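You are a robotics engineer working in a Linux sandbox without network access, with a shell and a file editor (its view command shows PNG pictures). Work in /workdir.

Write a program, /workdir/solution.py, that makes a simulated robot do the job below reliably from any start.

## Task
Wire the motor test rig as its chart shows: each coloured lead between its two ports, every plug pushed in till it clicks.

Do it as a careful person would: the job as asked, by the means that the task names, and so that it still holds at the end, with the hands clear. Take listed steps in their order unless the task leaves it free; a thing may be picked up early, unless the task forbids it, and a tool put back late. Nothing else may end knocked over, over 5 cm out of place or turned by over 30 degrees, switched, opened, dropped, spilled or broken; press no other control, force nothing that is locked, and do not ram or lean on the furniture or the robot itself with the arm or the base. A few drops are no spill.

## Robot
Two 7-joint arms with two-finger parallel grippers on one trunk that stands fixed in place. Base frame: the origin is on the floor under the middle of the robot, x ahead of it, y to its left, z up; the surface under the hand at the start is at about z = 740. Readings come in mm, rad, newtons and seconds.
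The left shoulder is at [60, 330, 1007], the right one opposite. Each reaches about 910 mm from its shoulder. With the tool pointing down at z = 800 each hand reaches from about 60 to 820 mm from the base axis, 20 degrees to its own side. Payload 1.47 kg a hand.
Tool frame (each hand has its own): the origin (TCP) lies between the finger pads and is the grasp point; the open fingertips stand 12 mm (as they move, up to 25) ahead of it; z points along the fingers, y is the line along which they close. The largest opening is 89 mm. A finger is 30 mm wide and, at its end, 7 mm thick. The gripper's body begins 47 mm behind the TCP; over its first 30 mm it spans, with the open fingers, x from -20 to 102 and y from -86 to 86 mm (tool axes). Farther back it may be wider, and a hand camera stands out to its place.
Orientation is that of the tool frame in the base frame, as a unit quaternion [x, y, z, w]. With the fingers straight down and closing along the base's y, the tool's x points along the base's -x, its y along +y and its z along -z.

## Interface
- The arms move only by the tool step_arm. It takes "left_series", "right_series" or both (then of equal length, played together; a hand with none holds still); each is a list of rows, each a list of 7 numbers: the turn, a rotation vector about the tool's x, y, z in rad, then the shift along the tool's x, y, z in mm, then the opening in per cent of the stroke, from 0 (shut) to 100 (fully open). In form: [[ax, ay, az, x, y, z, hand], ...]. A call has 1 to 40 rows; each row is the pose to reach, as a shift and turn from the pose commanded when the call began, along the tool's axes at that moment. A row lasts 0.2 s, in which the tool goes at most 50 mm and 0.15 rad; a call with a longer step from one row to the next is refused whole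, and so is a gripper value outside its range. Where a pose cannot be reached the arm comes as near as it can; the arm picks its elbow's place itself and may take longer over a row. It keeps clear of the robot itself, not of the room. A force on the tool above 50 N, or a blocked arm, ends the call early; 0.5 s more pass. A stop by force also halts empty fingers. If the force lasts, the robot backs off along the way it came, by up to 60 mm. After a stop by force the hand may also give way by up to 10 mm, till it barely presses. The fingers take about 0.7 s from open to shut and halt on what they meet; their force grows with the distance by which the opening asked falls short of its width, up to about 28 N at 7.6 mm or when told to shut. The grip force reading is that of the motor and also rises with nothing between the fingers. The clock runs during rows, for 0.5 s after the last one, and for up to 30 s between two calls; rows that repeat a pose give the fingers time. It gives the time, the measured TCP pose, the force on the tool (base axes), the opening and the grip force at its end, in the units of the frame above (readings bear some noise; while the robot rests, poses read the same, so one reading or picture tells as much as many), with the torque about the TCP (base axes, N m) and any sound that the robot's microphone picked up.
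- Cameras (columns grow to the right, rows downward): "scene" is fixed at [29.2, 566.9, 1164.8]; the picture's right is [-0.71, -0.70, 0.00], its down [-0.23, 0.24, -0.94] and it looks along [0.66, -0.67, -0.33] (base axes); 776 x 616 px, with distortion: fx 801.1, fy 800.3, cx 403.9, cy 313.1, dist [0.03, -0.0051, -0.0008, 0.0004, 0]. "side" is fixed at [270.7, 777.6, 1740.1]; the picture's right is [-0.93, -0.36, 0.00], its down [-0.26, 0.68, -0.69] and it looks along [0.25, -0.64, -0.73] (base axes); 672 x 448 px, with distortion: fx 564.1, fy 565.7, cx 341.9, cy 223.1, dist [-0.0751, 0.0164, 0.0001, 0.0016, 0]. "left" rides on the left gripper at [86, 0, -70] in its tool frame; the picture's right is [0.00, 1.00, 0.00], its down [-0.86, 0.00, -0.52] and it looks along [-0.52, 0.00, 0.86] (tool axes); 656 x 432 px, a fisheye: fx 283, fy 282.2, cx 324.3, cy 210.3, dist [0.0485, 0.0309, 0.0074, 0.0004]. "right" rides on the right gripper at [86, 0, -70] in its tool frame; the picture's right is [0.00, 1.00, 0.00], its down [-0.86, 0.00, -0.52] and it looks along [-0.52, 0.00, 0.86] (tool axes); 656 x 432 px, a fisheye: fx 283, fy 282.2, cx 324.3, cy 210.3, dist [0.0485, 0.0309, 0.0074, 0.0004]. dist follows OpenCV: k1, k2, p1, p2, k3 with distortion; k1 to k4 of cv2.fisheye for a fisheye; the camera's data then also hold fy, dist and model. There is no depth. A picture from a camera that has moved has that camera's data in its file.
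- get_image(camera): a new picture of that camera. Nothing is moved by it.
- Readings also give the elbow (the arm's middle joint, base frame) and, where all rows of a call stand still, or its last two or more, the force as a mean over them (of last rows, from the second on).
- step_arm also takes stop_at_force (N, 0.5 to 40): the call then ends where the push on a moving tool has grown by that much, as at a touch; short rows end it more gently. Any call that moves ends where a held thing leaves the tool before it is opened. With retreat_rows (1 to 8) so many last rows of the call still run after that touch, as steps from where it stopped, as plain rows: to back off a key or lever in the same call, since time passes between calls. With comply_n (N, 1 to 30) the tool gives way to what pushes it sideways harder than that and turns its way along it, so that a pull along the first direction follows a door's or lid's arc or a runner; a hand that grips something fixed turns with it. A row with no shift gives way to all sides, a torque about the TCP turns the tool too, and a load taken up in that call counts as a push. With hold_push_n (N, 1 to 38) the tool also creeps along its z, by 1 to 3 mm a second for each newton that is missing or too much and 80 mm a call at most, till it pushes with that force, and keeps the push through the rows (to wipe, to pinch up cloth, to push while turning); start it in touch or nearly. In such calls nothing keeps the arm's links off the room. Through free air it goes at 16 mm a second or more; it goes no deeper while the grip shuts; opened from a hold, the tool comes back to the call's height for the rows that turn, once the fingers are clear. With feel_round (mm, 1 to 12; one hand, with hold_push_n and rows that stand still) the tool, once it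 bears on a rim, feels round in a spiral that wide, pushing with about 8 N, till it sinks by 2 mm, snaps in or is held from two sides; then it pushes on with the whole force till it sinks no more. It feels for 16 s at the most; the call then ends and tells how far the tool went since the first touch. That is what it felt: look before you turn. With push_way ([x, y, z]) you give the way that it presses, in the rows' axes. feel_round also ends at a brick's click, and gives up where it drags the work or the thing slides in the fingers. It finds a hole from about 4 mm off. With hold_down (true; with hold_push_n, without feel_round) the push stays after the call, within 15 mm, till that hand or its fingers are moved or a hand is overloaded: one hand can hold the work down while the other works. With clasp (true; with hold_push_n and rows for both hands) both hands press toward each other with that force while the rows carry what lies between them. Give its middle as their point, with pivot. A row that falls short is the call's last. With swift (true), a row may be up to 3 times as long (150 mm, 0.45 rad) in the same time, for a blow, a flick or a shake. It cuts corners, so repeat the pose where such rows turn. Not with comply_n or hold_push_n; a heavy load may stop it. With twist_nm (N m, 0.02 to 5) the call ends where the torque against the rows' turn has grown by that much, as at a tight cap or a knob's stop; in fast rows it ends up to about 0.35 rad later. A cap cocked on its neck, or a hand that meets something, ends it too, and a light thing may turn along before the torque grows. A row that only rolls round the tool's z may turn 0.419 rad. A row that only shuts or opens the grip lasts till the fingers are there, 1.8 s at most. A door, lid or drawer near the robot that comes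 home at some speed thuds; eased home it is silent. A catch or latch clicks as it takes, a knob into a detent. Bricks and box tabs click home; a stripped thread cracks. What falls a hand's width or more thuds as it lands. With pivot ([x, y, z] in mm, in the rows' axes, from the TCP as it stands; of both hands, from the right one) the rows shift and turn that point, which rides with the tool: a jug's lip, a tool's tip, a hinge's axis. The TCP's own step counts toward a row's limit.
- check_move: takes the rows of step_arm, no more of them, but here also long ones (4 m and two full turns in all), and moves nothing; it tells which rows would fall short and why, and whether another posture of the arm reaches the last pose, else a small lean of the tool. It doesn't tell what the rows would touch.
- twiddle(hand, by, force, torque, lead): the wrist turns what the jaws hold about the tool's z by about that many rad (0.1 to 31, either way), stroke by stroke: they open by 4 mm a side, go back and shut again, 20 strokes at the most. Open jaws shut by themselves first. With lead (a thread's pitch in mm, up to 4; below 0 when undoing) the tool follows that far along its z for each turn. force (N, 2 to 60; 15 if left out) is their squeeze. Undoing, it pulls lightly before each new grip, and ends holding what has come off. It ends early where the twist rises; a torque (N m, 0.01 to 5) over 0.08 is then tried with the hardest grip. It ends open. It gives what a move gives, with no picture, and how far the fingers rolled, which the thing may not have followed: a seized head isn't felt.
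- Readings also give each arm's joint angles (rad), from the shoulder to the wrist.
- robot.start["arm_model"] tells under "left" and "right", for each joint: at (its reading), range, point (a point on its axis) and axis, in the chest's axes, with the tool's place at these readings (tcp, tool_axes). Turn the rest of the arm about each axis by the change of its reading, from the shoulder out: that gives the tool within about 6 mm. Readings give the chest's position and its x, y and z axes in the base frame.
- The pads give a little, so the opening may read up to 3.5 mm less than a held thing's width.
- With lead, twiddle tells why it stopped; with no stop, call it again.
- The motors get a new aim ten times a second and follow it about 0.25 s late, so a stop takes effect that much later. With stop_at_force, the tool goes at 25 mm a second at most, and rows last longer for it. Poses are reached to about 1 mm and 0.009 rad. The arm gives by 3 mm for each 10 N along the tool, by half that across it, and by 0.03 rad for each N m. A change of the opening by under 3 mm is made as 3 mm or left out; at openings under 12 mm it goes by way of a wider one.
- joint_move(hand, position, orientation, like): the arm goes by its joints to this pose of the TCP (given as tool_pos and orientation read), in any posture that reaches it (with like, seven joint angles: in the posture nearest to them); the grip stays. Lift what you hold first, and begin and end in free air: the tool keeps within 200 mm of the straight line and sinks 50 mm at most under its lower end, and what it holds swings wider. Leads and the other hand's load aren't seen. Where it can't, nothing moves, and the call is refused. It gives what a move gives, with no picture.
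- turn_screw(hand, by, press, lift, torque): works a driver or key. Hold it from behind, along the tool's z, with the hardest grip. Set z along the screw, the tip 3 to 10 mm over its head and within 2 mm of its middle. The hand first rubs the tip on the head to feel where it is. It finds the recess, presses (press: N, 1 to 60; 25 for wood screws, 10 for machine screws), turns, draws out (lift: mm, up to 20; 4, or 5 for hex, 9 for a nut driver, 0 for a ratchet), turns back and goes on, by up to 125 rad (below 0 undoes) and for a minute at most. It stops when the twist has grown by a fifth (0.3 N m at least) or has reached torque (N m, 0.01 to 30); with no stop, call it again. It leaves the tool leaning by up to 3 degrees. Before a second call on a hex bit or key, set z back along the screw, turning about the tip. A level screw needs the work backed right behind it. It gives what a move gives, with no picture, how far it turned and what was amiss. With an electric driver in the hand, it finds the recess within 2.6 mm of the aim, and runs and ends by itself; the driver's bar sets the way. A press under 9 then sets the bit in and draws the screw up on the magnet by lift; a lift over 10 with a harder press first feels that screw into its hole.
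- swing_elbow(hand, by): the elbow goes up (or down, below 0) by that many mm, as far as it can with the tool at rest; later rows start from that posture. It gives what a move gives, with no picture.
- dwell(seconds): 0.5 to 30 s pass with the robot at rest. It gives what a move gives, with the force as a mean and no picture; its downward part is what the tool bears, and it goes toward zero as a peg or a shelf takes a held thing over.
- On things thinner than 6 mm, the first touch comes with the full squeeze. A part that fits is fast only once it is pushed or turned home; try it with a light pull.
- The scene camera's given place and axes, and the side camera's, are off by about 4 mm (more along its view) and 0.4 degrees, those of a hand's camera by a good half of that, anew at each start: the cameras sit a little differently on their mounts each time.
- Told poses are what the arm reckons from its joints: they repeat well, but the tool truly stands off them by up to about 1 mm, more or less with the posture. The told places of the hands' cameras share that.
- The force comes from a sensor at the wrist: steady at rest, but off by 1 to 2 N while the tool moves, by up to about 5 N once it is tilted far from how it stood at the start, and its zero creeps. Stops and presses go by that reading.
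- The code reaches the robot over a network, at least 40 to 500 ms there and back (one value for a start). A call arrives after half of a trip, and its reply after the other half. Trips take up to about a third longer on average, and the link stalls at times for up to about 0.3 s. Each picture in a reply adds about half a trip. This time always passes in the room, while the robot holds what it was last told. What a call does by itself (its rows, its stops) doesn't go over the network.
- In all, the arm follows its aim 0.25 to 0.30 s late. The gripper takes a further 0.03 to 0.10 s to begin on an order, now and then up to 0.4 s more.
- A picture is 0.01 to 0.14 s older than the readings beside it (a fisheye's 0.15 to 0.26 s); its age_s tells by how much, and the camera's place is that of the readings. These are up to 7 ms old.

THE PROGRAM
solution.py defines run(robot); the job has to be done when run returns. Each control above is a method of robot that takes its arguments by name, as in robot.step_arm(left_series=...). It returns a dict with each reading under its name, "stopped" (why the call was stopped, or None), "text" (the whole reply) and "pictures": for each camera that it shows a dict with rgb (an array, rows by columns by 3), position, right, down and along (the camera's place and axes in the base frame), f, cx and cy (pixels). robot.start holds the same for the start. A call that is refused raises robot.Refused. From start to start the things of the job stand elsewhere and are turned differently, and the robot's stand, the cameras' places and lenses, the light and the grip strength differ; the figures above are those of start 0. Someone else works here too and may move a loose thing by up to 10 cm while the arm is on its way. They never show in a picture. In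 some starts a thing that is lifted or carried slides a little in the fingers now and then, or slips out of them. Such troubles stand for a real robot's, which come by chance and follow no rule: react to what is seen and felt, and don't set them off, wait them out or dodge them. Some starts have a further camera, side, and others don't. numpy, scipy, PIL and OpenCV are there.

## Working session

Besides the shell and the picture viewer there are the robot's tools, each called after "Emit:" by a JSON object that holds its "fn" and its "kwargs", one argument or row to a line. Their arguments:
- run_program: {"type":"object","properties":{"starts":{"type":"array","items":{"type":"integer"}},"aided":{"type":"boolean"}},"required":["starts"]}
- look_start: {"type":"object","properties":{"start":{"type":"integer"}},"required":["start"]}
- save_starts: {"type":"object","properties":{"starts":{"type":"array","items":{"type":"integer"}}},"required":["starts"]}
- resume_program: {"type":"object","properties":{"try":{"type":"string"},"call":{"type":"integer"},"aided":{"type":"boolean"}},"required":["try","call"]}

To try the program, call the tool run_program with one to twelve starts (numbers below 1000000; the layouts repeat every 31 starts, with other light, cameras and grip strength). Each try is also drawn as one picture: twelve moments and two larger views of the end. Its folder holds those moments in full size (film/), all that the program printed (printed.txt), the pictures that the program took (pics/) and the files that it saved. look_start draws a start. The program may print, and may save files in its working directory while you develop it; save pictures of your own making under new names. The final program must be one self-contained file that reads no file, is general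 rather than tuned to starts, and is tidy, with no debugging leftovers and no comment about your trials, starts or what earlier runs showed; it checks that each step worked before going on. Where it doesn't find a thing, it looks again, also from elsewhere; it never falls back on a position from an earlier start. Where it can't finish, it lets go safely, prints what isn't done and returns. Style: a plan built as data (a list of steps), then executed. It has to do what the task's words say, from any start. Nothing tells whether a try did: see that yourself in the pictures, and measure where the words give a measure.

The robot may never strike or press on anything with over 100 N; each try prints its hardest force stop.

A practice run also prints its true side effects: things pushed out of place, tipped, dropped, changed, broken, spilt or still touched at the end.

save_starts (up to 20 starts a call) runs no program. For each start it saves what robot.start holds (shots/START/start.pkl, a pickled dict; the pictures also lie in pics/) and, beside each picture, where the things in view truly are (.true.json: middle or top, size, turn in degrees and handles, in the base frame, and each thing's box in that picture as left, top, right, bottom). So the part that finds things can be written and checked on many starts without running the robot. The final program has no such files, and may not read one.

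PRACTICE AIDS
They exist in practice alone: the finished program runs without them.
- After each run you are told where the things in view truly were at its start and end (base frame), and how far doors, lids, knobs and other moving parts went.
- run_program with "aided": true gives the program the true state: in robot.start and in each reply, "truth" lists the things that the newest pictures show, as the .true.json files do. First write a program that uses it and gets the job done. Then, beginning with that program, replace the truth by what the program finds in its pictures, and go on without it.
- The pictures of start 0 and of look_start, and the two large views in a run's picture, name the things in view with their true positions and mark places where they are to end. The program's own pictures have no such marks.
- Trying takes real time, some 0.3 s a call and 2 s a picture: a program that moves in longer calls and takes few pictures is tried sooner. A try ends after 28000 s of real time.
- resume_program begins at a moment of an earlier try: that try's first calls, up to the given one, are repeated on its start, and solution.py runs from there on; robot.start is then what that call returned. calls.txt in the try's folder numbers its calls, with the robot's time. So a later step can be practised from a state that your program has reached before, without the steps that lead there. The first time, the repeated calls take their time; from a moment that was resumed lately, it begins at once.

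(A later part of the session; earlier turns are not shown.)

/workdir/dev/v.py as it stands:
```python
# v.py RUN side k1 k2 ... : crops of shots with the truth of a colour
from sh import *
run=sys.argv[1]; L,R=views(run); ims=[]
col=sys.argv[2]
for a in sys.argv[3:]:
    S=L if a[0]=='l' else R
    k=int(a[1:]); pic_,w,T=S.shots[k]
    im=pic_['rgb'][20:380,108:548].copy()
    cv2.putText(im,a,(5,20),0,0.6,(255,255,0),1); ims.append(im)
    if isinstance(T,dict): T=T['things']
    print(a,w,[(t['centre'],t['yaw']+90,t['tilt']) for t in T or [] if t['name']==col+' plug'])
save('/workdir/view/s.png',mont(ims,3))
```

Emit:
{"fn": "run_program", "kwargs": {
  "starts": [247,278,35,36,37,38,39,41,44,46,49,51],
  "aided": true
}}

```text
start 247: the program ran to its end; ended at 681 s after 437 calls; force stops 0; side effects: none; picture: runs/031_start247/film.png
truly, at the start (base frame, mm): yellow lead middle [532.0, 11.0, 744.0]; yellow plug middle [644.0, 50.0, 746.0], turned -86.0 degrees; yellow plug middle [636.0, -9.0, 746.0], turned -81.0 degrees; red lead middle [516.0, 156.0, 743.0]; red plug middle [625.0, 169.0, 746.0], turned -98.0 degrees; red plug middle [617.0, 113.0, 746.0], turned -98.0 degrees; black lead middle [467.0, -122.0, 743.0]; black plug middle [576.0, -137.0, 746.0], turned -113.0 degrees; black plug middle [554.0, -189.0, 746.0], turned -113.0 degrees; blue lead middle [445.0, -298.0, 743.0]; blue plug middle [548.0, -255.0, 746.0], turned -82.0 degrees; blue plug middle [555.0, -310.0, 746.0], turned -82.0 degrees; white lead middle [529.0, -56.0, 744.0]; white plug middle [634.0, -37.0, 746.0], turned -96.0 degrees; white plug middle [634.0, -94.0, 746.0], turned -96.0 degrees; saddle middle [512.0, 365.0, 769.0], turned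 -90.0 degrees
truly, at the end (base frame, mm): yellow lead middle [607.0, 75.0, 762.0]; yellow plug middle [693.0, 155.0, 778.0], turned -89.0 degrees; yellow plug middle [693.0, 88.0, 778.0], turned -90.0 degrees; red lead middle [599.0, 25.0, 762.0]; red plug middle [691.0, 45.0, 778.0], turned -90.0 degrees; red plug middle [691.0, -58.0, 778.0], turned -90.0 degrees; black lead middle [598.0, -58.0, 764.0]; black plug middle [691.0, 2.0, 778.0], turned -90.0 degrees; black plug middle [691.0, -161.0, 778.0], turned -90.0 degrees; blue lead middle [588.0, -239.0, 758.0]; blue plug middle [693.0, -205.0, 778.0], turned -90.0 degrees; blue plug middle [693.0, -262.0, 778.0], turned -90.0 degrees; white lead middle [599.0, -195.0, 767.0]; white plug middle [691.0, -102.0, 778.0], turned -90.0 degrees; white plug middle [691.0, -306.0, 778.0], turned -91.0 degrees; saddle middle [512.0, 365.0, 769.0], turned -90.0 degrees
wire: the yellow lead is not in yet
All five leads are plugged in as the chart shows.

start 278: the program ran to its end; ended at 658 s after 450 calls; force stops 0; side effects: none; picture: runs/031_start278/film.png
truly, at the start (base frame, mm): yellow lead middle [532.0, 11.0, 744.0]; yellow plug middle [644.0, 50.0, 746.0], turned -86.0 degrees; yellow plug middle [636.0, -9.0, 746.0], turned -81.0 degrees; red lead middle [516.0, 156.0, 743.0]; red plug middle [625.0, 169.0, 746.0], turned -98.0 degrees; red plug middle [617.0, 113.0, 746.0], turned -98.0 degrees; black lead middle [467.0, -122.0, 743.0]; black plug middle [576.0, -137.0, 746.0], turned -113.0 degrees; black plug middle [554.0, -189.0, 746.0], turned -113.0 degrees; blue lead middle [445.0, -298.0, 743.0]; blue plug middle [548.0, -255.0, 746.0], turned -82.0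 degrees; blue plug middle [555.0, -310.0, 746.0], turned -82.0 degrees; white lead middle [529.0, -56.0, 744.0]; white plug middle [634.0, -37.0, 746.0], turned -96.0 degrees; white plug middle [634.0, -94.0, 746.0], turned -96.0 degrees
truly, at the end (base frame, mm): yellow lead middle [588.0, 112.0, 760.0]; yellow plug middle [693.0, 155.0, 778.0], turned -90.0 degrees; yellow plug middle [693.0, 88.0, 778.0], turned -90.0 degrees; red lead middle [589.0, 0.0, 761.0]; red plug middle [691.0, 45.0, 778.0], turned -90.0 degrees; red plug middle [691.0, -58.0, 778.0], turned -91.0 degrees; black lead middle [593.0, -79.0, 759.0]; black plug middle [691.0, 2.0, 778.0], turned -90.0 degrees; black plug middle [691.0, -161.0, 778.0], turned -90.0 degrees; blue lead middle [587.0, -231.0, 760.0]; blue plug middle [693.0, -205.0, 778.0], turned -90.0 degrees; blue plug middle [693.0, -262.0, 778.0], turned -90.0 degrees; white lead middle [598.0, -202.0, 765.0]; white plug middle [691.0, -102.0, 778.0], turned -90.0 degrees; white plug middle [691.0, -306.0, 778.0], turned -90.0 degrees; saddle middle [512.0, 365.0, 769.0], turned -90.0 degrees
wire: the yellow lead is not in yet
All five leads are plugged in as the chart shows.

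start 35: the program ran to its end; ended at 788 s after 545 calls; force stops 1, the hardest at 73 N; side effects: none; picture: runs/031_start35/film.png
truly, at the start (base frame, mm): yellow lead middle [535.0, 44.0, 743.0]; yellow plug middle [637.0, 89.0, 746.0], turned -81.0 degrees; yellow plug middle [646.0, 33.0, 746.0], turned -81.0 degrees; red lead middle [496.0, 215.0, 743.0]; red plug middle [606.0, 219.0, 746.0], turned -103.0 degrees; red plug middle [594.0, 164.0, 746.0], turned -103.0 degrees; black lead middle [555.0, -146.0, 743.0]; black plug middle [664.0, -133.0, 746.0], turned -98.0 degrees; black plug middle [656.0, -188.0, 746.0], turned -98.0 degrees; blue lead middle [460.0, -245.0, 743.0]; blue plug middle [570.0, -222.0, 746.0], turned -93.0 degrees; blue plug middle [567.0, -278.0, 746.0], turned -93.0 degrees; white lead middle [479.0, -36.0, 743.0]; white plug middle [586.0, -13.0, 746.0], turned -92.0 degrees; white plug middle [584.0, -69.0, 746.0], turned -92.0 degrees; saddle middle [512.0, 415.0, 769.0], turned -90.0 degrees
truly, at the end (base frame, mm): yellow lead middle [587.0, 175.0, 760.0]; yellow plug middle [693.0, 205.0, 778.0], turned -90.0 degrees; yellow plug middle [693.0, 138.0, 778.0], turned -90.0 degrees; red lead middle [588.0, 43.0, 761.0]; red plug middle [691.0, 95.0, 778.0], turned -90.0 degrees; red plug middle [691.0, -8.0, 778.0], turned -90.0 degrees; black lead middle [609.0, -55.0, 771.0]; black plug middle [690.0, 51.0, 778.0], turned -87.0 degrees; black plug middle [691.0, -111.0, 779.0], turned -92.0 degrees; blue lead middle [587.0, -184.0, 760.0]; blue plug middle [693.0, -155.0, 778.0], turned -90.0 degrees; blue plug middle [693.0, -212.0, 778.0], turned -90.0 degrees; white lead middle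 [600.0, -135.0, 773.0]; white plug middle [690.0, -52.0, 778.0], turned -92.0 degrees; white plug middle [690.0, -255.0, 778.0], turned -93.0 degrees; saddle middle [512.0, 415.0, 769.0], turned -90.0 degrees
wire: the black lead is not in yet
wire: the black lead is not in yet
Trying again: there is no way to draw the black plug at (675, -162) y139 m0.59 free
Trying again: the right hand was stopped on its way
wire: the black lead is not in yet
All five leads are plugged in as the chart shows.

start 36: the program ran to its end; ended at 728 s after 489 calls; force stops 0; side effects: none; picture: runs/031_start36/film.png
truly, at the start (base frame, mm): yellow lead middle [535.0, 45.0, 744.0]; yellow plug middle [638.0, 97.0, 746.0], turned -77.0 degrees; yellow plug middle [643.0, 39.0, 746.0], turned -77.0 degrees; red lead middle [486.0, 126.0, 743.0]; red plug middle [567.0, 200.0, 746.0], turned -62.0 degrees; red plug middle [593.0, 151.0, 746.0], turned -62.0 degrees; black lead middle [516.0, -109.0, 743.0]; black plug middle [625.0, -101.0, 746.0], turned -100.0 degrees; black plug middle [615.0, -156.0, 746.0], turned -100.0 degrees; blue lead middle [526.0, -292.0, 743.0]; blue plug middle [606.0, -214.0, 746.0], turned -60.0 degrees; blue plug middle [634.0, -262.0, 746.0], turned -60.0 degrees; white lead middle [547.0, -13.0, 744.0]; white plug middle [651.0, 0.0, 746.0], turned -98.0 degrees; white plug middle [652.0, -57.0, 746.0], turned -98.0 degrees
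truly, at the end (base frame, mm): yellow lead middle [606.0, 127.0, 763.0]; yellow plug middle [693.0, 205.0, 778.0], turned -90.0 degrees; yellow plug middle [693.0, 138.0, 778.0], turned -90.0 degrees; red lead middle [597.0, 73.0, 763.0]; red plug middle [691.0, 95.0, 778.0], turned -90.0 degrees; red plug middle [691.0, -8.0, 778.0], turned -90.0 degrees; black lead middle [598.0, -5.0, 765.0]; black plug middle [690.0, 52.0, 777.0], turned -91.0 degrees; black plug middle [690.0, -110.0, 778.0], turned -93.0 degrees; blue lead middle [587.0, -181.0, 760.0]; blue plug middle [693.0, -155.0, 778.0], turned -90.0 degrees; blue plug middle [693.0, -212.0, 778.0], turned -90.0 degrees; white lead middle [598.0, -146.0, 767.0]; white plug middle [691.0, -52.0, 778.0], turned -90.0 degrees; white plug middle [691.0, -255.0, 778.0], turned -92.0 degrees; saddle middle [512.0, 415.0, 769.0], turned -90.0 degrees
wire: the yellow lead is not in yet
Trying again: the black plug did not come along
All five leads are plugged in as the chart shows.

start 37: the program ran to its end; ended at 680 s after 414 calls; force stops 0; side effects: none; picture: runs/031_start37/film.png
truly, at the start (base frame, mm): yellow lead middle [524.0, 43.0, 743.0]; yellow plug middle [615.0, 108.0, 746.0], turned -68.0 degrees; yellow plug middle [634.0, 57.0, 746.0], turned -69.0 degrees; red lead middle [528.0, 150.0, 743.0]; red plug middle [612.0, 221.0, 746.0], turned -65.0 degrees; red plug middle [636.0, 171.0, 746.0], turned -65.0 degrees; black lead middle [557.0, -106.0, 743.0]; black plug middle [666.0, -94.0, 746.0], turned -98.0 degrees; black plug middle [658.0, -149.0, 746.0], turned -98.0 degrees; blue lead middle [497.0, -237.0, 743.0]; blue plug middle [606.0,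 -212.0, 746.0], turned -92.0 degrees; blue plug middle [604.0, -268.0, 746.0], turned -92.0 degrees; white lead middle [483.0, -5.0, 744.0]; white plug middle [591.0, -9.0, 746.0], turned -105.0 degrees; white plug middle [577.0, -65.0, 746.0], turned -109.0 degrees; saddle middle [512.0, 415.0, 769.0], turned -90.0 degrees
truly, at the end (base frame, mm): yellow lead middle [592.0, 193.0, 760.0]; yellow plug middle [693.0, 205.0, 778.0], turned -90.0 degrees; yellow plug middle [693.0, 138.0, 778.0], turned -90.0 degrees; red lead middle [588.0, 44.0, 761.0]; red plug middle [691.0, 95.0, 778.0], turned -90.0 degrees; red plug middle [691.0, -8.0, 778.0], turned -90.0 degrees; black lead middle [593.0, -29.0, 760.0]; black plug middle [691.0, 52.0, 778.0], turned -90.0 degrees; black plug middle [691.0, -111.0, 778.0], turned -90.0 degrees; blue lead middle [587.0, -180.0, 759.0]; blue plug middle [693.0, -155.0, 778.0], turned -90.0 degrees; blue plug middle [693.0, -212.0, 778.0], turned -90.0 degrees; white lead middle [599.0, -149.0, 765.0]; white plug middle [691.0, -52.0, 778.0], turned -90.0 degrees; white plug middle [691.0, -256.0, 778.0], turned -90.0 degrees; saddle middle [512.0, 415.0, 769.0], turned -90.0 degrees
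All five leads are plugged in as the chart shows.

start 38: the program ran to its end; ended at 609 s after 424 calls; force stops 0; side effects: none; picture: runs/031_start38/film.png
truly, at the start (base frame, mm): yellow lead middle [494.0, 78.0, 743.0]; yellow plug middle [592.0, 132.0, 746.0], turned -76.0 degrees; yellow plug middle [605.0, 77.0, 746.0], turned -76.0 degrees; red lead middle [497.0, 240.0, 743.0]; red plug middle [607.0, 235.0, 746.0], turned -108.0 degrees; red plug middle [590.0, 181.0, 746.0], turned -108.0 degrees; black lead middle [460.0, -183.0, 744.0]; black plug middle [551.0, -119.0, 746.0], turned -69.0 degrees; black plug middle [563.0, -162.0, 746.0], turned -64.0 degrees; blue lead middle [484.0, -240.0, 744.0]; blue plug middle [592.0, -216.0, 746.0], turned -93.0 degrees; blue plug middle [591.0, -272.0, 746.0], turned -93.0 degrees; white lead middle [511.0, -66.0, 743.0]; white plug middle [613.0, -27.0, 746.0], turned -84.0 degrees; white plug middle [620.0, -82.0, 746.0], turned -84.0 degrees; saddle middle [512.0, 415.0, 769.0], turned -90.0 degrees
truly, at the end (base frame, mm): yellow lead middle [587.0, 175.0, 761.0]; yellow plug middle [693.0, 205.0, 778.0], turned -90.0 degrees; yellow plug middle [693.0, 138.0, 778.0], turned -90.0 degrees; red lead middle [588.0, 44.0, 761.0]; red plug middle [691.0, 95.0, 778.0], turned -90.0 degrees; red plug middle [691.0, -8.0, 778.0], turned -90.0 degrees; black lead middle [596.0, -45.0, 760.0]; black plug middle [691.0, 52.0, 778.0], turned -89.0 degrees; black plug middle [691.0, -111.0, 778.0], turned -89.0 degrees; blue lead middle [595.0, -153.0, 759.0]; blue plug middle [693.0, -155.0, 778.0], turned -90.0 degrees; blue plug middle [693.0, -212.0, 778.0], turned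 -90.0 degrees; white lead middle [599.0, -150.0, 762.0]; white plug middle [691.0, -52.0, 778.0], turned -90.0 degrees; white plug middle [691.0, -256.0, 778.0], turned -91.0 degrees; saddle middle [512.0, 415.0, 769.0], turned -90.0 degrees
Trying again: the fingers met something beside the white plug at (672, -13) y49 m0.70
All five leads are plugged in as the chart shows.

start 39: the program ran to its end; ended at 654 s after 365 calls; force stops 0; side effects: none; picture: runs/031_start39/film.png
truly, at the start (base frame, mm): yellow lead middle [523.0, 23.0, 743.0]; yellow plug middle [606.0, 99.0, 746.0], turned -62.0 degrees; yellow plug middle [630.0, 48.0, 746.0], turned -63.0 degrees; red lead middle [515.0, 197.0, 743.0]; red plug middle [623.0, 216.0, 746.0], turned -95.0 degrees; red plug middle [618.0, 160.0, 746.0], turned -95.0 degrees; black lead middle [483.0, -161.0, 743.0]; black plug middle [575.0, -101.0, 746.0], turned -71.0 degrees; black plug middle [593.0, -154.0, 746.0], turned -71.0 degrees; blue lead middle [429.0, -244.0, 743.0]; blue plug middle [533.0, -203.0, 746.0], turned -83.0 degrees; blue plug middle [539.0, -258.0, 746.0], turned -83.0 degrees; white lead middle [474.0, -64.0, 743.0]; white plug middle [570.0, -32.0, 746.0], turned -85.0 degrees; white plug middle [586.0, -60.0, 746.0], turned -79.0 degrees
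truly, at the end (base frame, mm): yellow lead middle [587.0, 175.0, 761.0]; yellow plug middle [693.0, 205.0, 778.0], turned -90.0 degrees; yellow plug middle [693.0, 138.0, 778.0], turned -90.0 degrees; red lead middle [588.0, 43.0, 760.0]; red plug middle [691.0, 95.0, 778.0], turned -90.0 degrees; red plug middle [691.0, -8.0, 778.0], turned -90.0 degrees; black lead middle [592.0, -30.0, 763.0]; black plug middle [691.0, 52.0, 778.0], turned -89.0 degrees; black plug middle [691.0, -111.0, 778.0], turned -90.0 degrees; blue lead middle [587.0, -181.0, 760.0]; blue plug middle [693.0, -155.0, 778.0], turned -90.0 degrees; blue plug middle [693.0, -212.0, 778.0], turned -90.0 degrees; white lead middle [597.0, -154.0, 765.0]; white plug middle [691.0, -52.0, 778.0], turned -90.0 degrees; white plug middle [691.0, -256.0, 778.0], turned -90.0 degrees; saddle middle [512.0, 415.0, 769.0], turned -90.0 degrees
All five leads are plugged in as the chart shows.

start 41: the program ran to its end; ended at 608 s after 419 calls; force stops 0; side effects: none; picture: runs/031_start41/film.png
truly, at the start (base frame, mm): yellow lead middle [527.0, 38.0, 744.0]; yellow plug middle [630.0, 88.0, 746.0], turned -76.0 degrees; yellow plug middle [637.0, 31.0, 746.0], turned -77.0 degrees; red lead middle [511.0, 132.0, 743.0]; red plug middle [594.0, 204.0, 746.0], turned -63.0 degrees; red plug middle [619.0, 154.0, 746.0], turned -63.0 degrees; black lead middle [492.0, -132.0, 743.0]; black plug middle [598.0, -105.0, 746.0], turned -91.0 degrees; black plug middle [597.0, -161.0, 746.0], turned -91.0 degrees; blue lead middle [503.0, -257.0, 743.0]; blue plug middle [604.0, -209.0, 746.0], turned -79.0 degrees; blue plug middle [614.0, -264.0, 746.0], turned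 -79.0 degrees; white lead middle [548.0, -23.0, 744.0]; white plug middle [650.0, -6.0, 746.0], turned -96.0 degrees; white plug middle [656.0, -62.0, 746.0], turned -97.0 degrees; saddle middle [512.0, 415.0, 769.0], turned -90.0 degrees
truly, at the end (base frame, mm): yellow lead middle [605.0, 127.0, 764.0]; yellow plug middle [693.0, 205.0, 778.0], turned -90.0 degrees; yellow plug middle [693.0, 138.0, 778.0], turned -90.0 degrees; red lead middle [599.0, 67.0, 762.0]; red plug middle [691.0, 95.0, 778.0], turned -90.0 degrees; red plug middle [690.0, -8.0, 777.0], turned -91.0 degrees; black lead middle [598.0, -8.0, 765.0]; black plug middle [691.0, 52.0, 778.0], turned -90.0 degrees; black plug middle [691.0, -111.0, 778.0], turned -91.0 degrees; blue lead middle [587.0, -180.0, 760.0]; blue plug middle [693.0, -155.0, 778.0], turned -90.0 degrees; blue plug middle [693.0, -212.0, 778.0], turned -90.0 degrees; white lead middle [598.0, -150.0, 765.0]; white plug middle [691.0, -52.0, 778.0], turned -90.0 degrees; white plug middle [691.0, -256.0, 778.0], turned -90.0 degrees; saddle middle [512.0, 415.0, 769.0], turned -90.0 degrees
Trying again: the blue plug did not come along
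Trying again: the fingers did not close on the yellow cord
All five leads are plugged in as the chart shows.

start 44: the program ran to its end; ended at 577 s after 386 calls; force stops 0; side effects: none; picture: runs/031_start44/film.png
truly, at the start (base frame, mm): yellow lead middle [550.0, 110.0, 744.0]; yellow plug middle [669.0, 92.0, 746.0], turned -104.0 degrees; yellow plug middle [629.0, 47.0, 746.0], turned -108.0 degrees; red lead middle [551.0, 177.0, 743.0]; red plug middle [633.0, 252.0, 746.0], turned -60.0 degrees; red plug middle [657.0, 201.0, 746.0], turned -63.0 degrees; black lead middle [489.0, -134.0, 743.0]; black plug middle [598.0, -125.0, 746.0], turned -100.0 degrees; black plug middle [588.0, -180.0, 746.0], turned -100.0 degrees; blue lead middle [461.0, -292.0, 743.0]; blue plug middle [556.0, -234.0, 746.0], turned -73.0 degrees; blue plug middle [572.0, -288.0, 746.0], turned -73.0 degrees; white lead middle [519.0, -48.0, 743.0]; white plug middle [628.0, -34.0, 746.0], turned -97.0 degrees; white plug middle [621.0, -89.0, 746.0], turned -97.0 degrees
truly, at the end (base frame, mm): yellow lead middle [605.0, 127.0, 762.0]; yellow plug middle [693.0, 205.0, 778.0], turned -89.0 degrees; yellow plug middle [693.0, 138.0, 778.0], turned -90.0 degrees; red lead middle [597.0, 76.0, 761.0]; red plug middle [691.0, 96.0, 778.0], turned -91.0 degrees; red plug middle [690.0, -7.0, 777.0], turned -91.0 degrees; black lead middle [601.0, -41.0, 764.0]; black plug middle [690.0, 52.0, 779.0], turned -89.0 degrees; black plug middle [691.0, -111.0, 779.0], turned -90.0 degrees; blue lead middle [587.0, -185.0, 759.0]; blue plug middle [693.0, -155.0, 778.0], turned -90.0 degrees; blue plug middle [693.0, -212.0, 778.0], turned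 -90.0 degrees; white lead middle [638.0, -105.0, 775.0]; white plug middle [690.0, -51.0, 778.0], turned -91.0 degrees; white plug middle [690.0, -255.0, 778.0], turned -93.0 degrees; saddle middle [512.0, 415.0, 769.0], turned -90.0 degrees
Trying again: the black plug did not stay in the speed controller MOTOR port
All five leads are plugged in as the chart shows.

start 46: the program ran to its end; ended at 671 s after 379 calls; force stops 1, the hardest at 54 N; side effects: none; picture: runs/031_start46/film.png
truly, at the start (base frame, mm): yellow lead middle [488.0, 111.0, 743.0]; yellow plug middle [598.0, 131.0, 746.0], turned -94.0 degrees; yellow plug middle [594.0, 75.0, 746.0], turned -94.0 degrees; red lead middle [501.0, 219.0, 743.0]; red plug middle [610.0, 225.0, 746.0], turned -102.0 degrees; red plug middle [599.0, 170.0, 746.0], turned -102.0 degrees; black lead middle [435.0, -139.0, 743.0]; black plug middle [533.0, -91.0, 746.0], turned -79.0 degrees; black plug middle [544.0, -146.0, 746.0], turned -79.0 degrees; blue lead middle [504.0, -276.0, 743.0]; blue plug middle [599.0, -218.0, 746.0], turned -73.0 degrees; blue plug middle [616.0, -271.0, 746.0], turned -73.0 degrees; white lead middle [475.0, -56.0, 743.0]; white plug middle [559.0, 15.0, 746.0], turned -65.0 degrees; white plug middle [583.0, -36.0, 746.0], turned -65.0 degrees; saddle middle [512.0, 415.0, 769.0], turned -90.0 degrees
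truly, at the end (base frame, mm): yellow lead middle [615.0, 118.0, 766.0]; yellow plug middle [693.0, 205.0, 778.0], turned -90.0 degrees; yellow plug middle [693.0, 138.0, 778.0], turned -90.0 degrees; red lead middle [594.0, 69.0, 762.0]; red plug middle [691.0, 95.0, 778.0], turned -90.0 degrees; red plug middle [691.0, -8.0, 778.0], turned -90.0 degrees; black lead middle [612.0, -71.0, 765.0]; black plug middle [690.0, 52.0, 778.0], turned -89.0 degrees; black plug middle [690.0, -111.0, 778.0], turned -90.0 degrees; blue lead middle [588.0, -181.0, 758.0]; blue plug middle [693.0, -155.0, 778.0], turned -90.0 degrees; blue plug middle [693.0, -212.0, 778.0], turned -90.0 degrees; white lead middle [602.0, -161.0, 766.0]; white plug middle [690.0, -51.0, 778.0], turned -91.0 degrees; white plug middle [691.0, -256.0, 778.0], turned -90.0 degrees; saddle middle [512.0, 415.0, 769.0], turned -90.0 degrees
Trying again: the white plug was lost on its way
All five leads are plugged in as the chart shows.

start 49: the program ran to its end; ended at 530 s after 365 calls; force stops 0; side effects: none; picture: runs/031_start49/film.png
truly, at the start (base frame, mm): yellow lead middle [518.0, 63.0, 743.0]; yellow plug middle [616.0, 117.0, 746.0], turned -76.0 degrees; yellow plug middle [630.0, 62.0, 746.0], turned -76.0 degrees; red lead middle [537.0, 208.0, 743.0]; red plug middle [645.0, 228.0, 746.0], turned -95.0 degrees; red plug middle [641.0, 172.0, 746.0], turned -95.0 degrees; black lead middle [431.0, -92.0, 743.0]; black plug middle [527.0, -40.0, 746.0], turned -76.0 degrees; black plug middle [540.0, -95.0, 746.0], turned -76.0 degrees; blue lead middle [542.0, -346.0, 743.0]; blue plug middle [615.0, -262.0, 746.0], turned -56.0 degrees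; blue plug middle [647.0, -308.0, 746.0], turned -56.0 degrees; white lead middle [548.0, -21.0, 745.0]; white plug middle [656.0, -12.0, 746.0], turned -100.0 degrees; white plug middle [646.0, -67.0, 746.0], turned -100.0 degrees
truly, at the end (base frame, mm): yellow lead middle [609.0, 124.0, 764.0]; yellow plug middle [693.0, 205.0, 778.0], turned -89.0 degrees; yellow plug middle [693.0, 138.0, 778.0], turned -90.0 degrees; red lead middle [596.0, 73.0, 763.0]; red plug middle [691.0, 95.0, 778.0], turned -90.0 degrees; red plug middle [691.0, -8.0, 778.0], turned -90.0 degrees; black lead middle [596.0, -20.0, 759.0]; black plug middle [691.0, 52.0, 778.0], turned -90.0 degrees; black plug middle [691.0, -111.0, 778.0], turned -90.0 degrees; blue lead middle [587.0, -181.0, 759.0]; blue plug middle [693.0, -155.0, 778.0], turned -90.0 degrees; blue plug middle [693.0, -212.0, 778.0], turned -90.0 degrees; white lead middle [628.0, -157.0, 775.0]; white plug middle [691.0, -52.0, 778.0], turned -89.0 degrees; white plug middle [691.0, -256.0, 778.0], turned -90.0 degrees; saddle middle [512.0, 415.0, 769.0], turned -90.0 degrees
All five leads are plugged in as the chart shows.

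start 51: the program ran to its end; ended at 631 s after 383 calls; force stops 0; side effects: none; picture: runs/031_start51/film.png
truly, at the start (base frame, mm): yellow lead middle [501.0, 93.0, 743.0]; yellow plug middle [612.0, 101.0, 746.0], turned -101.0 degrees; yellow plug middle [602.0, 46.0, 746.0], turned -101.0 degrees; red lead middle [485.0, 168.0, 743.0]; red plug middle [587.0, 209.0, 746.0], turned -83.0 degrees; red plug middle [593.0, 153.0, 746.0], turned -83.0 degrees; black lead middle [521.0, -181.0, 743.0]; black plug middle [620.0, -132.0, 746.0], turned -78.0 degrees; black plug middle [631.0, -187.0, 746.0], turned -78.0 degrees; blue lead middle [526.0, -314.0, 743.0]; blue plug middle [624.0, -261.0, 746.0], turned -76.0 degrees; blue plug middle [638.0, -315.0, 746.0], turned -76.0 degrees; white lead middle [534.0, -42.0, 743.0]; white plug middle [632.0, 7.0, 746.0], turned -78.0 degrees; white plug middle [643.0, -48.0, 746.0], turned -78.0 degrees; saddle middle [512.0, 415.0, 769.0], turned -90.0 degrees
truly, at the end (base frame, mm): yellow lead middle [587.0, 171.0, 760.0]; yellow plug middle [693.0, 205.0, 778.0], turned -90.0 degrees; yellow plug middle [693.0, 138.0, 778.0], turned -90.0 degrees; red lead middle [589.0, 37.0, 761.0]; red plug middle [691.0, 95.0, 778.0], turned -90.0 degrees; red plug middle [691.0, -8.0, 778.0], turned -90.0 degrees; black lead middle [593.0, -33.0, 759.0]; black plug middle [691.0, 52.0, 778.0], turned -90.0 degrees; black plug middle [691.0, -111.0, 778.0], turned -90.0 degrees; blue lead middle [587.0, -181.0, 759.0]; blue plug middle [693.0, -155.0, 778.0], turned -90.0 degrees; blue plug middle [693.0, -212.0, 778.0], turned -90.0 degrees; white lead middle [598.0, -150.0,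 764.0]; white plug middle [691.0, -52.0, 778.0], turned -90.0 degrees; white plug middle [691.0, -256.0, 778.0], turned -90.0 degrees; saddle middle [512.0, 415.0, 769.0], turned -90.0 degrees
Trying again: the fingers met something beside the white plug at (668, 20) y60 m0.70
Trying again: the red plug did not come along
All five leads are plugged in as the chart shows.
```

```bash
cd /workdir; for s in 35 46; do echo "--- $s"; grep -n "^    t" runs/031_start$s/log.txt | grep -vE "changed by as much|gap[0-9-]+ *(\{.*)?$" | cut -c1-260; done; grep -nE "^(  enter|  hold|  tug|  plan|Trying|== |  next|wire|  harm|  \()" runs/031_start35/log.txt | cut -c1-150
```

```text
--- 35
575:    t673 r [579.5 -79.4 851.4] y-13 w75.2 F[1.  0.6 2.4] q[-0.   0.8] gap118  the force on the tool passed its limit at 73 N (the readings are from after the stop); th {'stops so far': '1, the hardest at 73 N'}
--- 46
257:    t361 r [ 641.1 -190.1  835.7] y3 w12.4 F[ 1.5  8.5 -1.9] q[-0.1  0.1] gap84  the force on the tool passed its limit at 54 N (the readings are from after the stop); th {'stops so far': '1, the hardest at 54 N'}
3:== find_rig []
4:== survey ['left']
12:== survey ['right']
20:== study []
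38:  harm yellow red False 0 1.4
39:  harm red yellow False 0 1.0
40:  harm red white False 0 1.0
41:  harm black yellow False 0 0.7
42:  harm black white False 0 0.6
43:  harm white blue False 0 1.0
44:  harm blue black False 0 0.8
45:  ('blue', 'white', 'red', 'yellow', 'black')
46:== wire ['blue', 3]
49:  next blue plug at (569, -221) y-2 m0.72 r30 r5 port 7 
59:  hold -1.0 0.0
68:  enter None touch 3.2 sank 6.8 off [-0.2 -0.1]
82:  next blue plug at (571, -277) y-52 m0.72 r30 r9 port 8 
92:  hold 0.5 0.0
101:  enter None touch 4.6 sank 5.9 off [ 0.1 -0.8]
113:== wire ['white', 3]
116:  next white plug at (585, -67) y-1 m0.74 r30 r13 port 9 
126:  hold -1.0 0.0
137:  enter None touch 1.2 sank 8.8 off [-0.2 -0.8]
150:  next white plug at (565, -55) y63 m0.74 r30 r18 port 5 
160:  hold -2.0 5.0
168:  enter None touch 0.7 sank 4.0 off [-0.4 -0.7]
180:== wire ['red', 3]
184:  next red plug at (595, 164) y-12 m0.75 r30 l5 port 4 
194:  hold -0.5 0.0
202:  enter None touch 1.4 sank 3.2 off [-0.6 -0.4]
217:  next red plug at (612, 216) y58 m0.73 r30 l9 port 2 
227:  hold 0.0 0.0
235:  enter None touch 0.9 sank 3.7 off [-0.8  0.3]
248:== wire ['yellow', 3]
251:  next yellow plug at (636, 88) y8 m0.59 r10 l13 port 0 
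252:  plan at 112 open 19 move [-180.   30.] gap 36 pass 40 cost 97 to yellow plug at (457, 86) y-5 m0.00
253:  tug at 112 open 19 move [-180.   30.] gap 36 pass 40 cost 97 to yellow plug at (457, 86) y-5 m0.00
267:  next yellow plug at (457, 110) y-1 m0.71 r30 l14 port 0 
277:  hold -0.5 0.0
286:  enter None touch 3.1 sank 6.5 off [-0.5 -0.4]
300:  next yellow plug at (486, 46) y-87 m0.71 r30 l18 port 1 
310:  hold 1.5 0.0
319:  enter None touch 3.4 sank 6.7 off [-0.6 -0.5]
330:== wire ['black', 3]
334:  next black plug at (664, -132) y-1 m0.52 r22 r22 port 3 unable
335:  plan at 8 open 18 move [-40.  10.] gap 28 pass 21 cost -67 to black plug at (624, -122) y-1 m0.00
336:  tug at 8 open 18 move [-40.  10.] gap 28 pass 21 cost -67 to black plug at (624, -122) y-1 m0.00
350:  next black plug at (624, -123) y-7 m0.60 r30 r23 port 3 
360:  hold -0.5 0.0
368:  enter None touch 1.8 sank 3.7 off [-0.3  0.1]
394:  next black plug at (681, -209) y-46 m0.00 r7 r31 port 6 unable
395:  plan at 96 open 14 move [-140.  110.] gap 15 pass 16 cost 1064 to black plug at (546, -94) y-39 m0.00
397:  plan at 104 open 13 move [ 0. 80.] gap 0 pass 10 cost 939 to black plug at (641, -160) y-58 m0.00
398:wire: the black lead is not in yet
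399:== inspect []
415:== wire ['black', 6]
418:  next black plug at (681, -209) y-46 m0.00 r7 r35 port 6 unable
419:  plan at 40 open 13 move [-50.  10.] gap 14 pass 6 cost 982 to black plug at (642, -182) y-28 m0.00
421:  plan at 104 open 14 move [ 0. 80.] gap 0 pass 10 cost 935 to black plug at (641, -160) y-58 m0.00
422:wire: the black lead is not in yet
423:== inspect []
439:== wire ['black', 9]
442:  next black plug at (681, -209) y-46 m0.00 r7 r39 port 6 unable
443:  plan at 40 open 14 move [-50.  10.] gap 14 pass 6 cost 1002 to black plug at (642, -182) y-28 m0.00
445:  plan at 104 open 14 move [ 0. 80.] gap 0 pass 10 cost 941 to black plug at (641, -160) y-58 m0.00
446:  tug at 104 open 14 move [ 0. 80.] gap 0 pass 10 cost 941 to black plug at (641, -160) y-58 m0.00
461:  next black plug at (686, -188) y-44 m0.76 r16 r41 port 6 unable
464:  next black plug at (686, -187) y-44 m0.76 r18 r42 port 6 unable
465:  plan at 80 open 21 move [-120.   90.] gap 33 pass 14 cost 62 to black plug at (573, -90) y-38 m0.00
466:  tug at 80 open 21 move [-120.   90.] gap 33 pass 14 cost 62 to black plug at (573, -90) y-38 m0.00
481:  next black plug at (675, -162) y139 m0.59 r10 r43 port 6 unable
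483:Trying again: there is no way to draw the black plug at (675, -162) y139 m0.59 free
486:  next black plug at (683, -168) y-35 m0.66 r10 r45 port 6 unable
487:  plan at 72 open 20 move [-90.  90.] gap 32 pass 17 cost 278 to black plug at (584, -91) y-41 m0.00
489:  plan at 48 open 14 move [-30.  90.] gap 20 pass 12 cost 435 to black plug at (625, -103) y-59 m0.00
490:  tug at 72 open 20 move [-90.  90.] gap 32 pass 17 cost 278 to black plug at (584, -91) y-41 m0.00
505:  next black plug at (674, -155) y-26 m0.24 r7 r47 port 6 unable
506:  plan at 72 open 20 move [-70.  90.] gap 33 pass 14 cost 29 to black plug at (586, -89) y-44 m0.00
507:  tug at 72 open 20 move [-70.  90.] gap 33 pass 14 cost 29 to black plug at (586, -89) y-44 m0.00
522:  next black plug at (668, -150) y-24 m0.33 r7 r48 port 6 unable
523:  plan at 32 open 14 move [-70.  70.] gap 28 pass 16 cost 26 to black plug at (588, -95) y-41 m0.00
524:  tug at 32 open 14 move [-70.  70.] gap 28 pass 16 cost 26 to black plug at (588, -95) y-41 m0.00
539:  next black plug at (653, -132) y-20 m0.80 r27 r49 port 6 unable
542:  next black plug at (654, -132) y-20 m0.77 r22 r50 port 6 unable
543:  plan at 8 open 21 move [-50.  50.] gap 27 pass 22 cost 291 to black plug at (604, -82) y-20 m0.00
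545:  plan at 136 open 25 move [-50.  50.] gap 28 pass 38 cost 301 to black plug at (603, -99) y-38 m0.00
546:  tug at 8 open 21 move [-50.  50.] gap 27 pass 22 cost 291 to black plug at (604, -82) y-20 m0.00
561:  next black plug at (628, -106) y-19 m0.82 r30 r52 port 6 unable
562:  plan at 8 open 20 move [-10.  30.] gap 27 pass 23 cost 125 to black plug at (618, -76) y-19 m0.00
563:  tug at 8 open 20 move [-10.  30.] gap 27 pass 23 cost 125 to black plug at (618, -76) y-19 m0.00
576:Trying again: the right hand was stopped on its way
579:  next black plug at (636, -102) y5 m0.53 r30 r53 port 6 unable
582:  next black plug at (635, -102) y6 m0.56 r30 r54 port 6 unable
583:  plan at 32 open 21 move [-20.   0.] gap 40 pass 17 cost 160 to black plug at (615, -103) y2 m0.00
584:  tug at 32 open 21 move [-20.   0.] gap 40 pass 17 cost 160 to black plug at (615, -103) y2 m0.00
599:  next black plug at (634, -111) y-5 m0.68 r30 r55 port 6 unable
600:wire: the black lead is not in yet
601:== inspect []
617:== wire ['black', 13]
620:  next black plug at (635, -111) y-5 m0.58 r30 r58 port 6 unable
621:  plan at 112 open 15 move [-40.  20.] gap 35 pass 29 cost 297 to black plug at (603, -100) y-24 m0.00
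623:  plan at 104 open 19 move [-20.  30.] gap 35 pass 32 cost 236 to black plug at (612, -103) y-23 m0.00
624:  tug at 104 open 19 move [-20.  30.] gap 35 pass 32 cost 236 to black plug at (612, -103) y-23 m0.00
638:  next black plug at (602, -108) y-25 m0.80 r22 r60 port 6 
648:  hold -0.5 0.0
659:  enter None touch 0.0 sank 9.9 off [-0.1 -0.1]
668:== inspect []
686:== withdraw []
```

```bash
cd /workdir; sed -n 546,582p runs/031_start35/log.txt | cut -c1-200; echo; sed -n 243,266p runs/031_start46/log.txt | cut -c1-220; cd dev; python v.py 031_start35 black r22 r31 r41 r43 r47 r49 r52 r53 r58
```

```text
  tug at 8 open 21 move [-50.  50.] gap 27 pass 22 cost 291 to black plug at (604, -82) y-20 m0.00
    t629 r [ 623.8 -121.1  849.8] y158 w88.8 F[ 0.6 -0.8  0.1] q[-0.  -2.4] gap107  
    t630 r [ 624.  -121.1  830.1] y158 w12.4 F[ 0.  -1.  -0.1] q[-0.  -2.4] gap107  
    t632 r [ 623.6 -121.4  780. ] y158 w12.4 F[ 0.2 -0.8  0.5] q[ 0.  -2.4] gap112  
    t633 r [ 623.5 -121.4  779.9] y158 w20.4 F[ 0.2 -0.8  0.3] q[ 0.  -2.4] gap112  
    t635 r [ 623.9 -121.2  764.7] y158 w20.4 F[-0.1 -0.7  1.7] q[ 0.  -2.4] gap113  
    t637 r [ 624.  -122.5  764.5] y158 w7.6 F[-0.7 -2.5  2.5] q[ 0.  -2.4] gap113  
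    t638 r [ 623.9 -120.8  779.5] y158 w7.6 F[ 0.3 -0.7  0.1] q[ 0.  -2.4] gap112  
    t642 r [574.2 -71.1 770.2] y158 w7.6 F[ 2.5 -1.1  0.8] q[ 0.  -2.3] gap133  
    t644 r [598.8 -96.  770. ] y158 w7.2 F[ 0.1 -0.4 -0.3] q[ 0.  -2.4] gap123  
    t645 r [598.9 -95.9 768.9] y158 w20.0 F[ 0.4 -0.3  0.3] q[ 0.  -2.4] gap123  
    t647 r [595.4 -96.  849.6] y158 w20.0 F[ 0.2 -0.9 -0.3] q[ 0.  -2.3] gap110  
    t648 r [595.1 -96.1 858.1] y158 w88.8 F[ 0.5 -1.1  0. ] q[ 0.  -2.3] gap109  
    t652 r [520.1 -79.5 849.7] y0 w88.8 F[ 0.6 -0.5  0.3] q[-0.   0.7] gap100  
  see ['black plug at (628, -106) y-19 m0.82 r30'] unseen 0
  next black plug at (628, -106) y-19 m0.82 r30 r52 port 6 unable
  plan at 8 open 20 move [-10.  30.] gap 27 pass 23 cost 125 to black plug at (618, -76) y-19 m0.00
  tug at 8 open 20 move [-10.  30.] gap 27 pass 23 cost 125 to black plug at (618, -76) y-19 m0.00
    t655 r [598.1 -96.  850. ] y-20 w88.8 F[ 0.2 -0.7  0.3] q[0.  0.8] gap111  
    t656 r [597.7 -96.6 829.7] y-20 w12.8 F[ 0.4 -0.2  0.3] q[0.  0.8] gap114  
    t658 r [597.7 -96.5 780.2] y-20 w12.8 F[ 0.2 -0.6  0.6] q[0.  0.8] gap121  
    t659 r [597.6 -96.6 780.3] y-20 w20.8 F[ 0.2 -0.6  0.4] q[0.  0.8] gap121  
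    t662 r [598.  -96.4 764.7] y-20 w20.8 F[-0.3 -0.6  1.2] q[0.  0.8] gap123  the force on the tool changed by as much as was asked; the commanded pose now lies on the 
    t663 r [598.1 -95.7 764.5] y-20 w7.6 F[-0.3 -0.7  0.2] q[0.  0.8] gap124  
    t664 r [597.9 -95.8 779.2] y-20 w7.6 F[ 0.3 -0.7 -0.1] q[0.  0.8] gap121  
    t667 r [587.8 -65.6 768.9] y-20 w7.6 F[ 0.4 -0.9  0. ] q[0.  0.8] gap136  
    t668 r [587.6 -65.7 768.7] y-20 w20.0 F[-0.1 -1.  -0.1] q[0.  0.8] gap136  
    t670 r [590.7 -71.7 842.4] y-22 w19.6 F[ 19.2  -1.2 -15.2] q[0.  0.8] gap124  
    t671 r [592.  -74.3 848. ] y-22 w39.6 F[ 22.9  -2.7 -19.3] q[-0.   0.9] gap123  
    t673 r [579.5 -79.4 851.4] y-13 w75.2 F[1.  0.6 2.4] q[-0.   0.8] gap118  the force on the tool passed its limit at 73 N (the readings are from after the stop); th {'stops so far': '1, the hardest
Trying again: the right hand was stopped on its way
    t674 r [534.7 -74.1 850.1] y0 w38.0 F[ 0.3 -0.2  0.3] q[-0.   0.7] gap103  {'stops so far': '1, the hardest at 73 N'}
  see ['black plug at (636, -102) y5 m0.53 r30'] unseen 0
  next black plug at (636, -102) y5 m0.53 r30 r53 port 6 unable
    t676 r [ 551.2 -105.8  850.3] y0 w38.0 F[ 0.6 -0.4  0.1] q[-0.   0.6] gap93  {'stops so far': '1, the hardest at 73 N'}
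  see ['black plug at (635, -102) y6 m0.56 r30'] unseen 0
  next black plug at (635, -102) y6 m0.56 r30 r54 port 6 unable

    t337 r [ 610.7 -210.8  849.2] y-0 w88.8 F[-0.2  0.  -0.6] q[0.  0.3] gap67  
  port 8 blue plug at (692, -210) y1 m0.72 gap -0.6 side -1.9
  see [] unseen 0
== wire ['white', 3]
    t340 r [500.4 -41.  850. ] y0 w88.8 F[-0.4 -0.1 -0.5] q[0.  0.9] gap114  
  see ['white plug at (584, -34) y26 m0.70 r30', 'white plug at (558, 19) y33 m0.31 r7'] unseen 0
  next white plug at (584, -34) y26 m0.70 r30 r17 port 9 
    t343 r [572.5 -38.9 850. ] y26 w88.8 F[ 0.   0.2 -0.2] q[0.  0.1] gap126  
    t345 r [572.8 -38.8 830.2] y26 w12.4 F[ 0.  -0.1 -0.5] q[0.  0.1] gap131  
    t347 r [573.  -38.5 782.7] y26 w12.4 F[-0.1  0.   0. ] q[0.  0.1] gap141  
    t348 r [572.6 -38.6 782.2] y26 w23.6 F[ 0.1 -0.1 -0.1] q[0.  0.1] gap141  
    t351 r [573.  -38.4 766.8] y26 w23.6 F[0.  0.1 0.6] q[0.  0.1] gap145  
    t353 r [573.2 -38.3 766.8] y26 w12.4 F[ 0.2 -0.2  2.3] q[0.  0.1] gap145  
    t356 r [565.7 -42.5 838.2] y26 w12.4 F[-0.1 -0.1 -0.4] q[0.  0.1] gap125  
    t361 r [ 641.1 -190.1  835.7] y3 w12.4 F[ 1.5  8.5 -1.9] q[-0.1  0.1] gap84  the force on the tool passed its limit at 54 N (the readings are from after the stop); th {'stops so far': '1, the hardest at 54 N'}
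Trying again: the white plug was lost on its way
    t363 r [ 641.4 -187.   836. ] y3 w20.0 F[-0.1  0.  -0.3] q[-0.1  0.1] gap85  {'stops so far': '1, the hardest at 54 N'}
    t365 r [ 641.9 -194.2  843.2] y3 w88.8 F[-0.1  0.2 -0.3] q[-0.1  0.1] gap83  {'stops so far': '1, the hardest at 54 N'}
    t367 r [476.7  10.3 849.6] y0 w88.8 F[-0.1  0.1 -0.1] q[-0.  1.] gap138  {'stops so far': '1, the hardest at 54 N'}
  see ['white plug at (564, 14) y63 m0.73 r30'] unseen 0
  next white plug at (564, 14) y63 m0.73 r30 r19 port 5 
    t371 r [558.3   3.1 849.8] y63 w88.8 F[-0.4  0.2 -0.2] q[ 0.  -0.6] gap138  {'stops so far': '1, the hardest at 54 N'}
    t373 r [558.7   3.3 829.4] y63 w12.8 F[-0.4 -0.1 -0.1] q[ 0.  -0.6] gap142  {'stops so far': '1, the hardest at 54 N'}
    t375 r [558.7   2.8 783.1] y63 w12.8 F[-0.2  0.1  0. ] q[ 0.  -0.6] gap151  {'stops so far': '1, the hardest at 54 N'}
r22 88.8 [([663.0, -133.0, 746.0], -1.0, 90), ([657.0, -186.0, 746.0], -5.0, 90)]
r31 88.8 [([691.0, 52.0, 779.0], 1.0, 88), ([686.0, -214.0, 746.0], -40.0, 90)]
r41 88.8 [([691.0, 52.0, 779.0], 1.0, 88), ([685.0, -188.0, 746.0], -44.0, 90)]
r43 88.8 [([691.0, 51.0, 778.0], 2.0, 89), ([682.0, -168.0, 746.0], -33.0, 90)]
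r47 88.8 [([691.0, 51.0, 778.0], 2.0, 89), ([674.0, -156.0, 746.0], -26.0, 90)]
r49 88.8 [([691.0, 51.0, 778.0], 2.0, 90), ([652.0, -132.0, 746.0], -20.0, 90)]
r52 88.8 [([691.0, 51.0, 778.0], 2.0, 90), ([627.0, -107.0, 746.0], -19.0, 90)]
r53 38.0 [([690.0, 51.0, 778.0], 4.0, 89), ([635.0, -103.0, 746.0], 6.0, 90)]
r58 88.8 [([690.0, 51.0, 778.0], 3.0, 89), ([634.0, -112.0, 746.0], -5.0, 90)]
```

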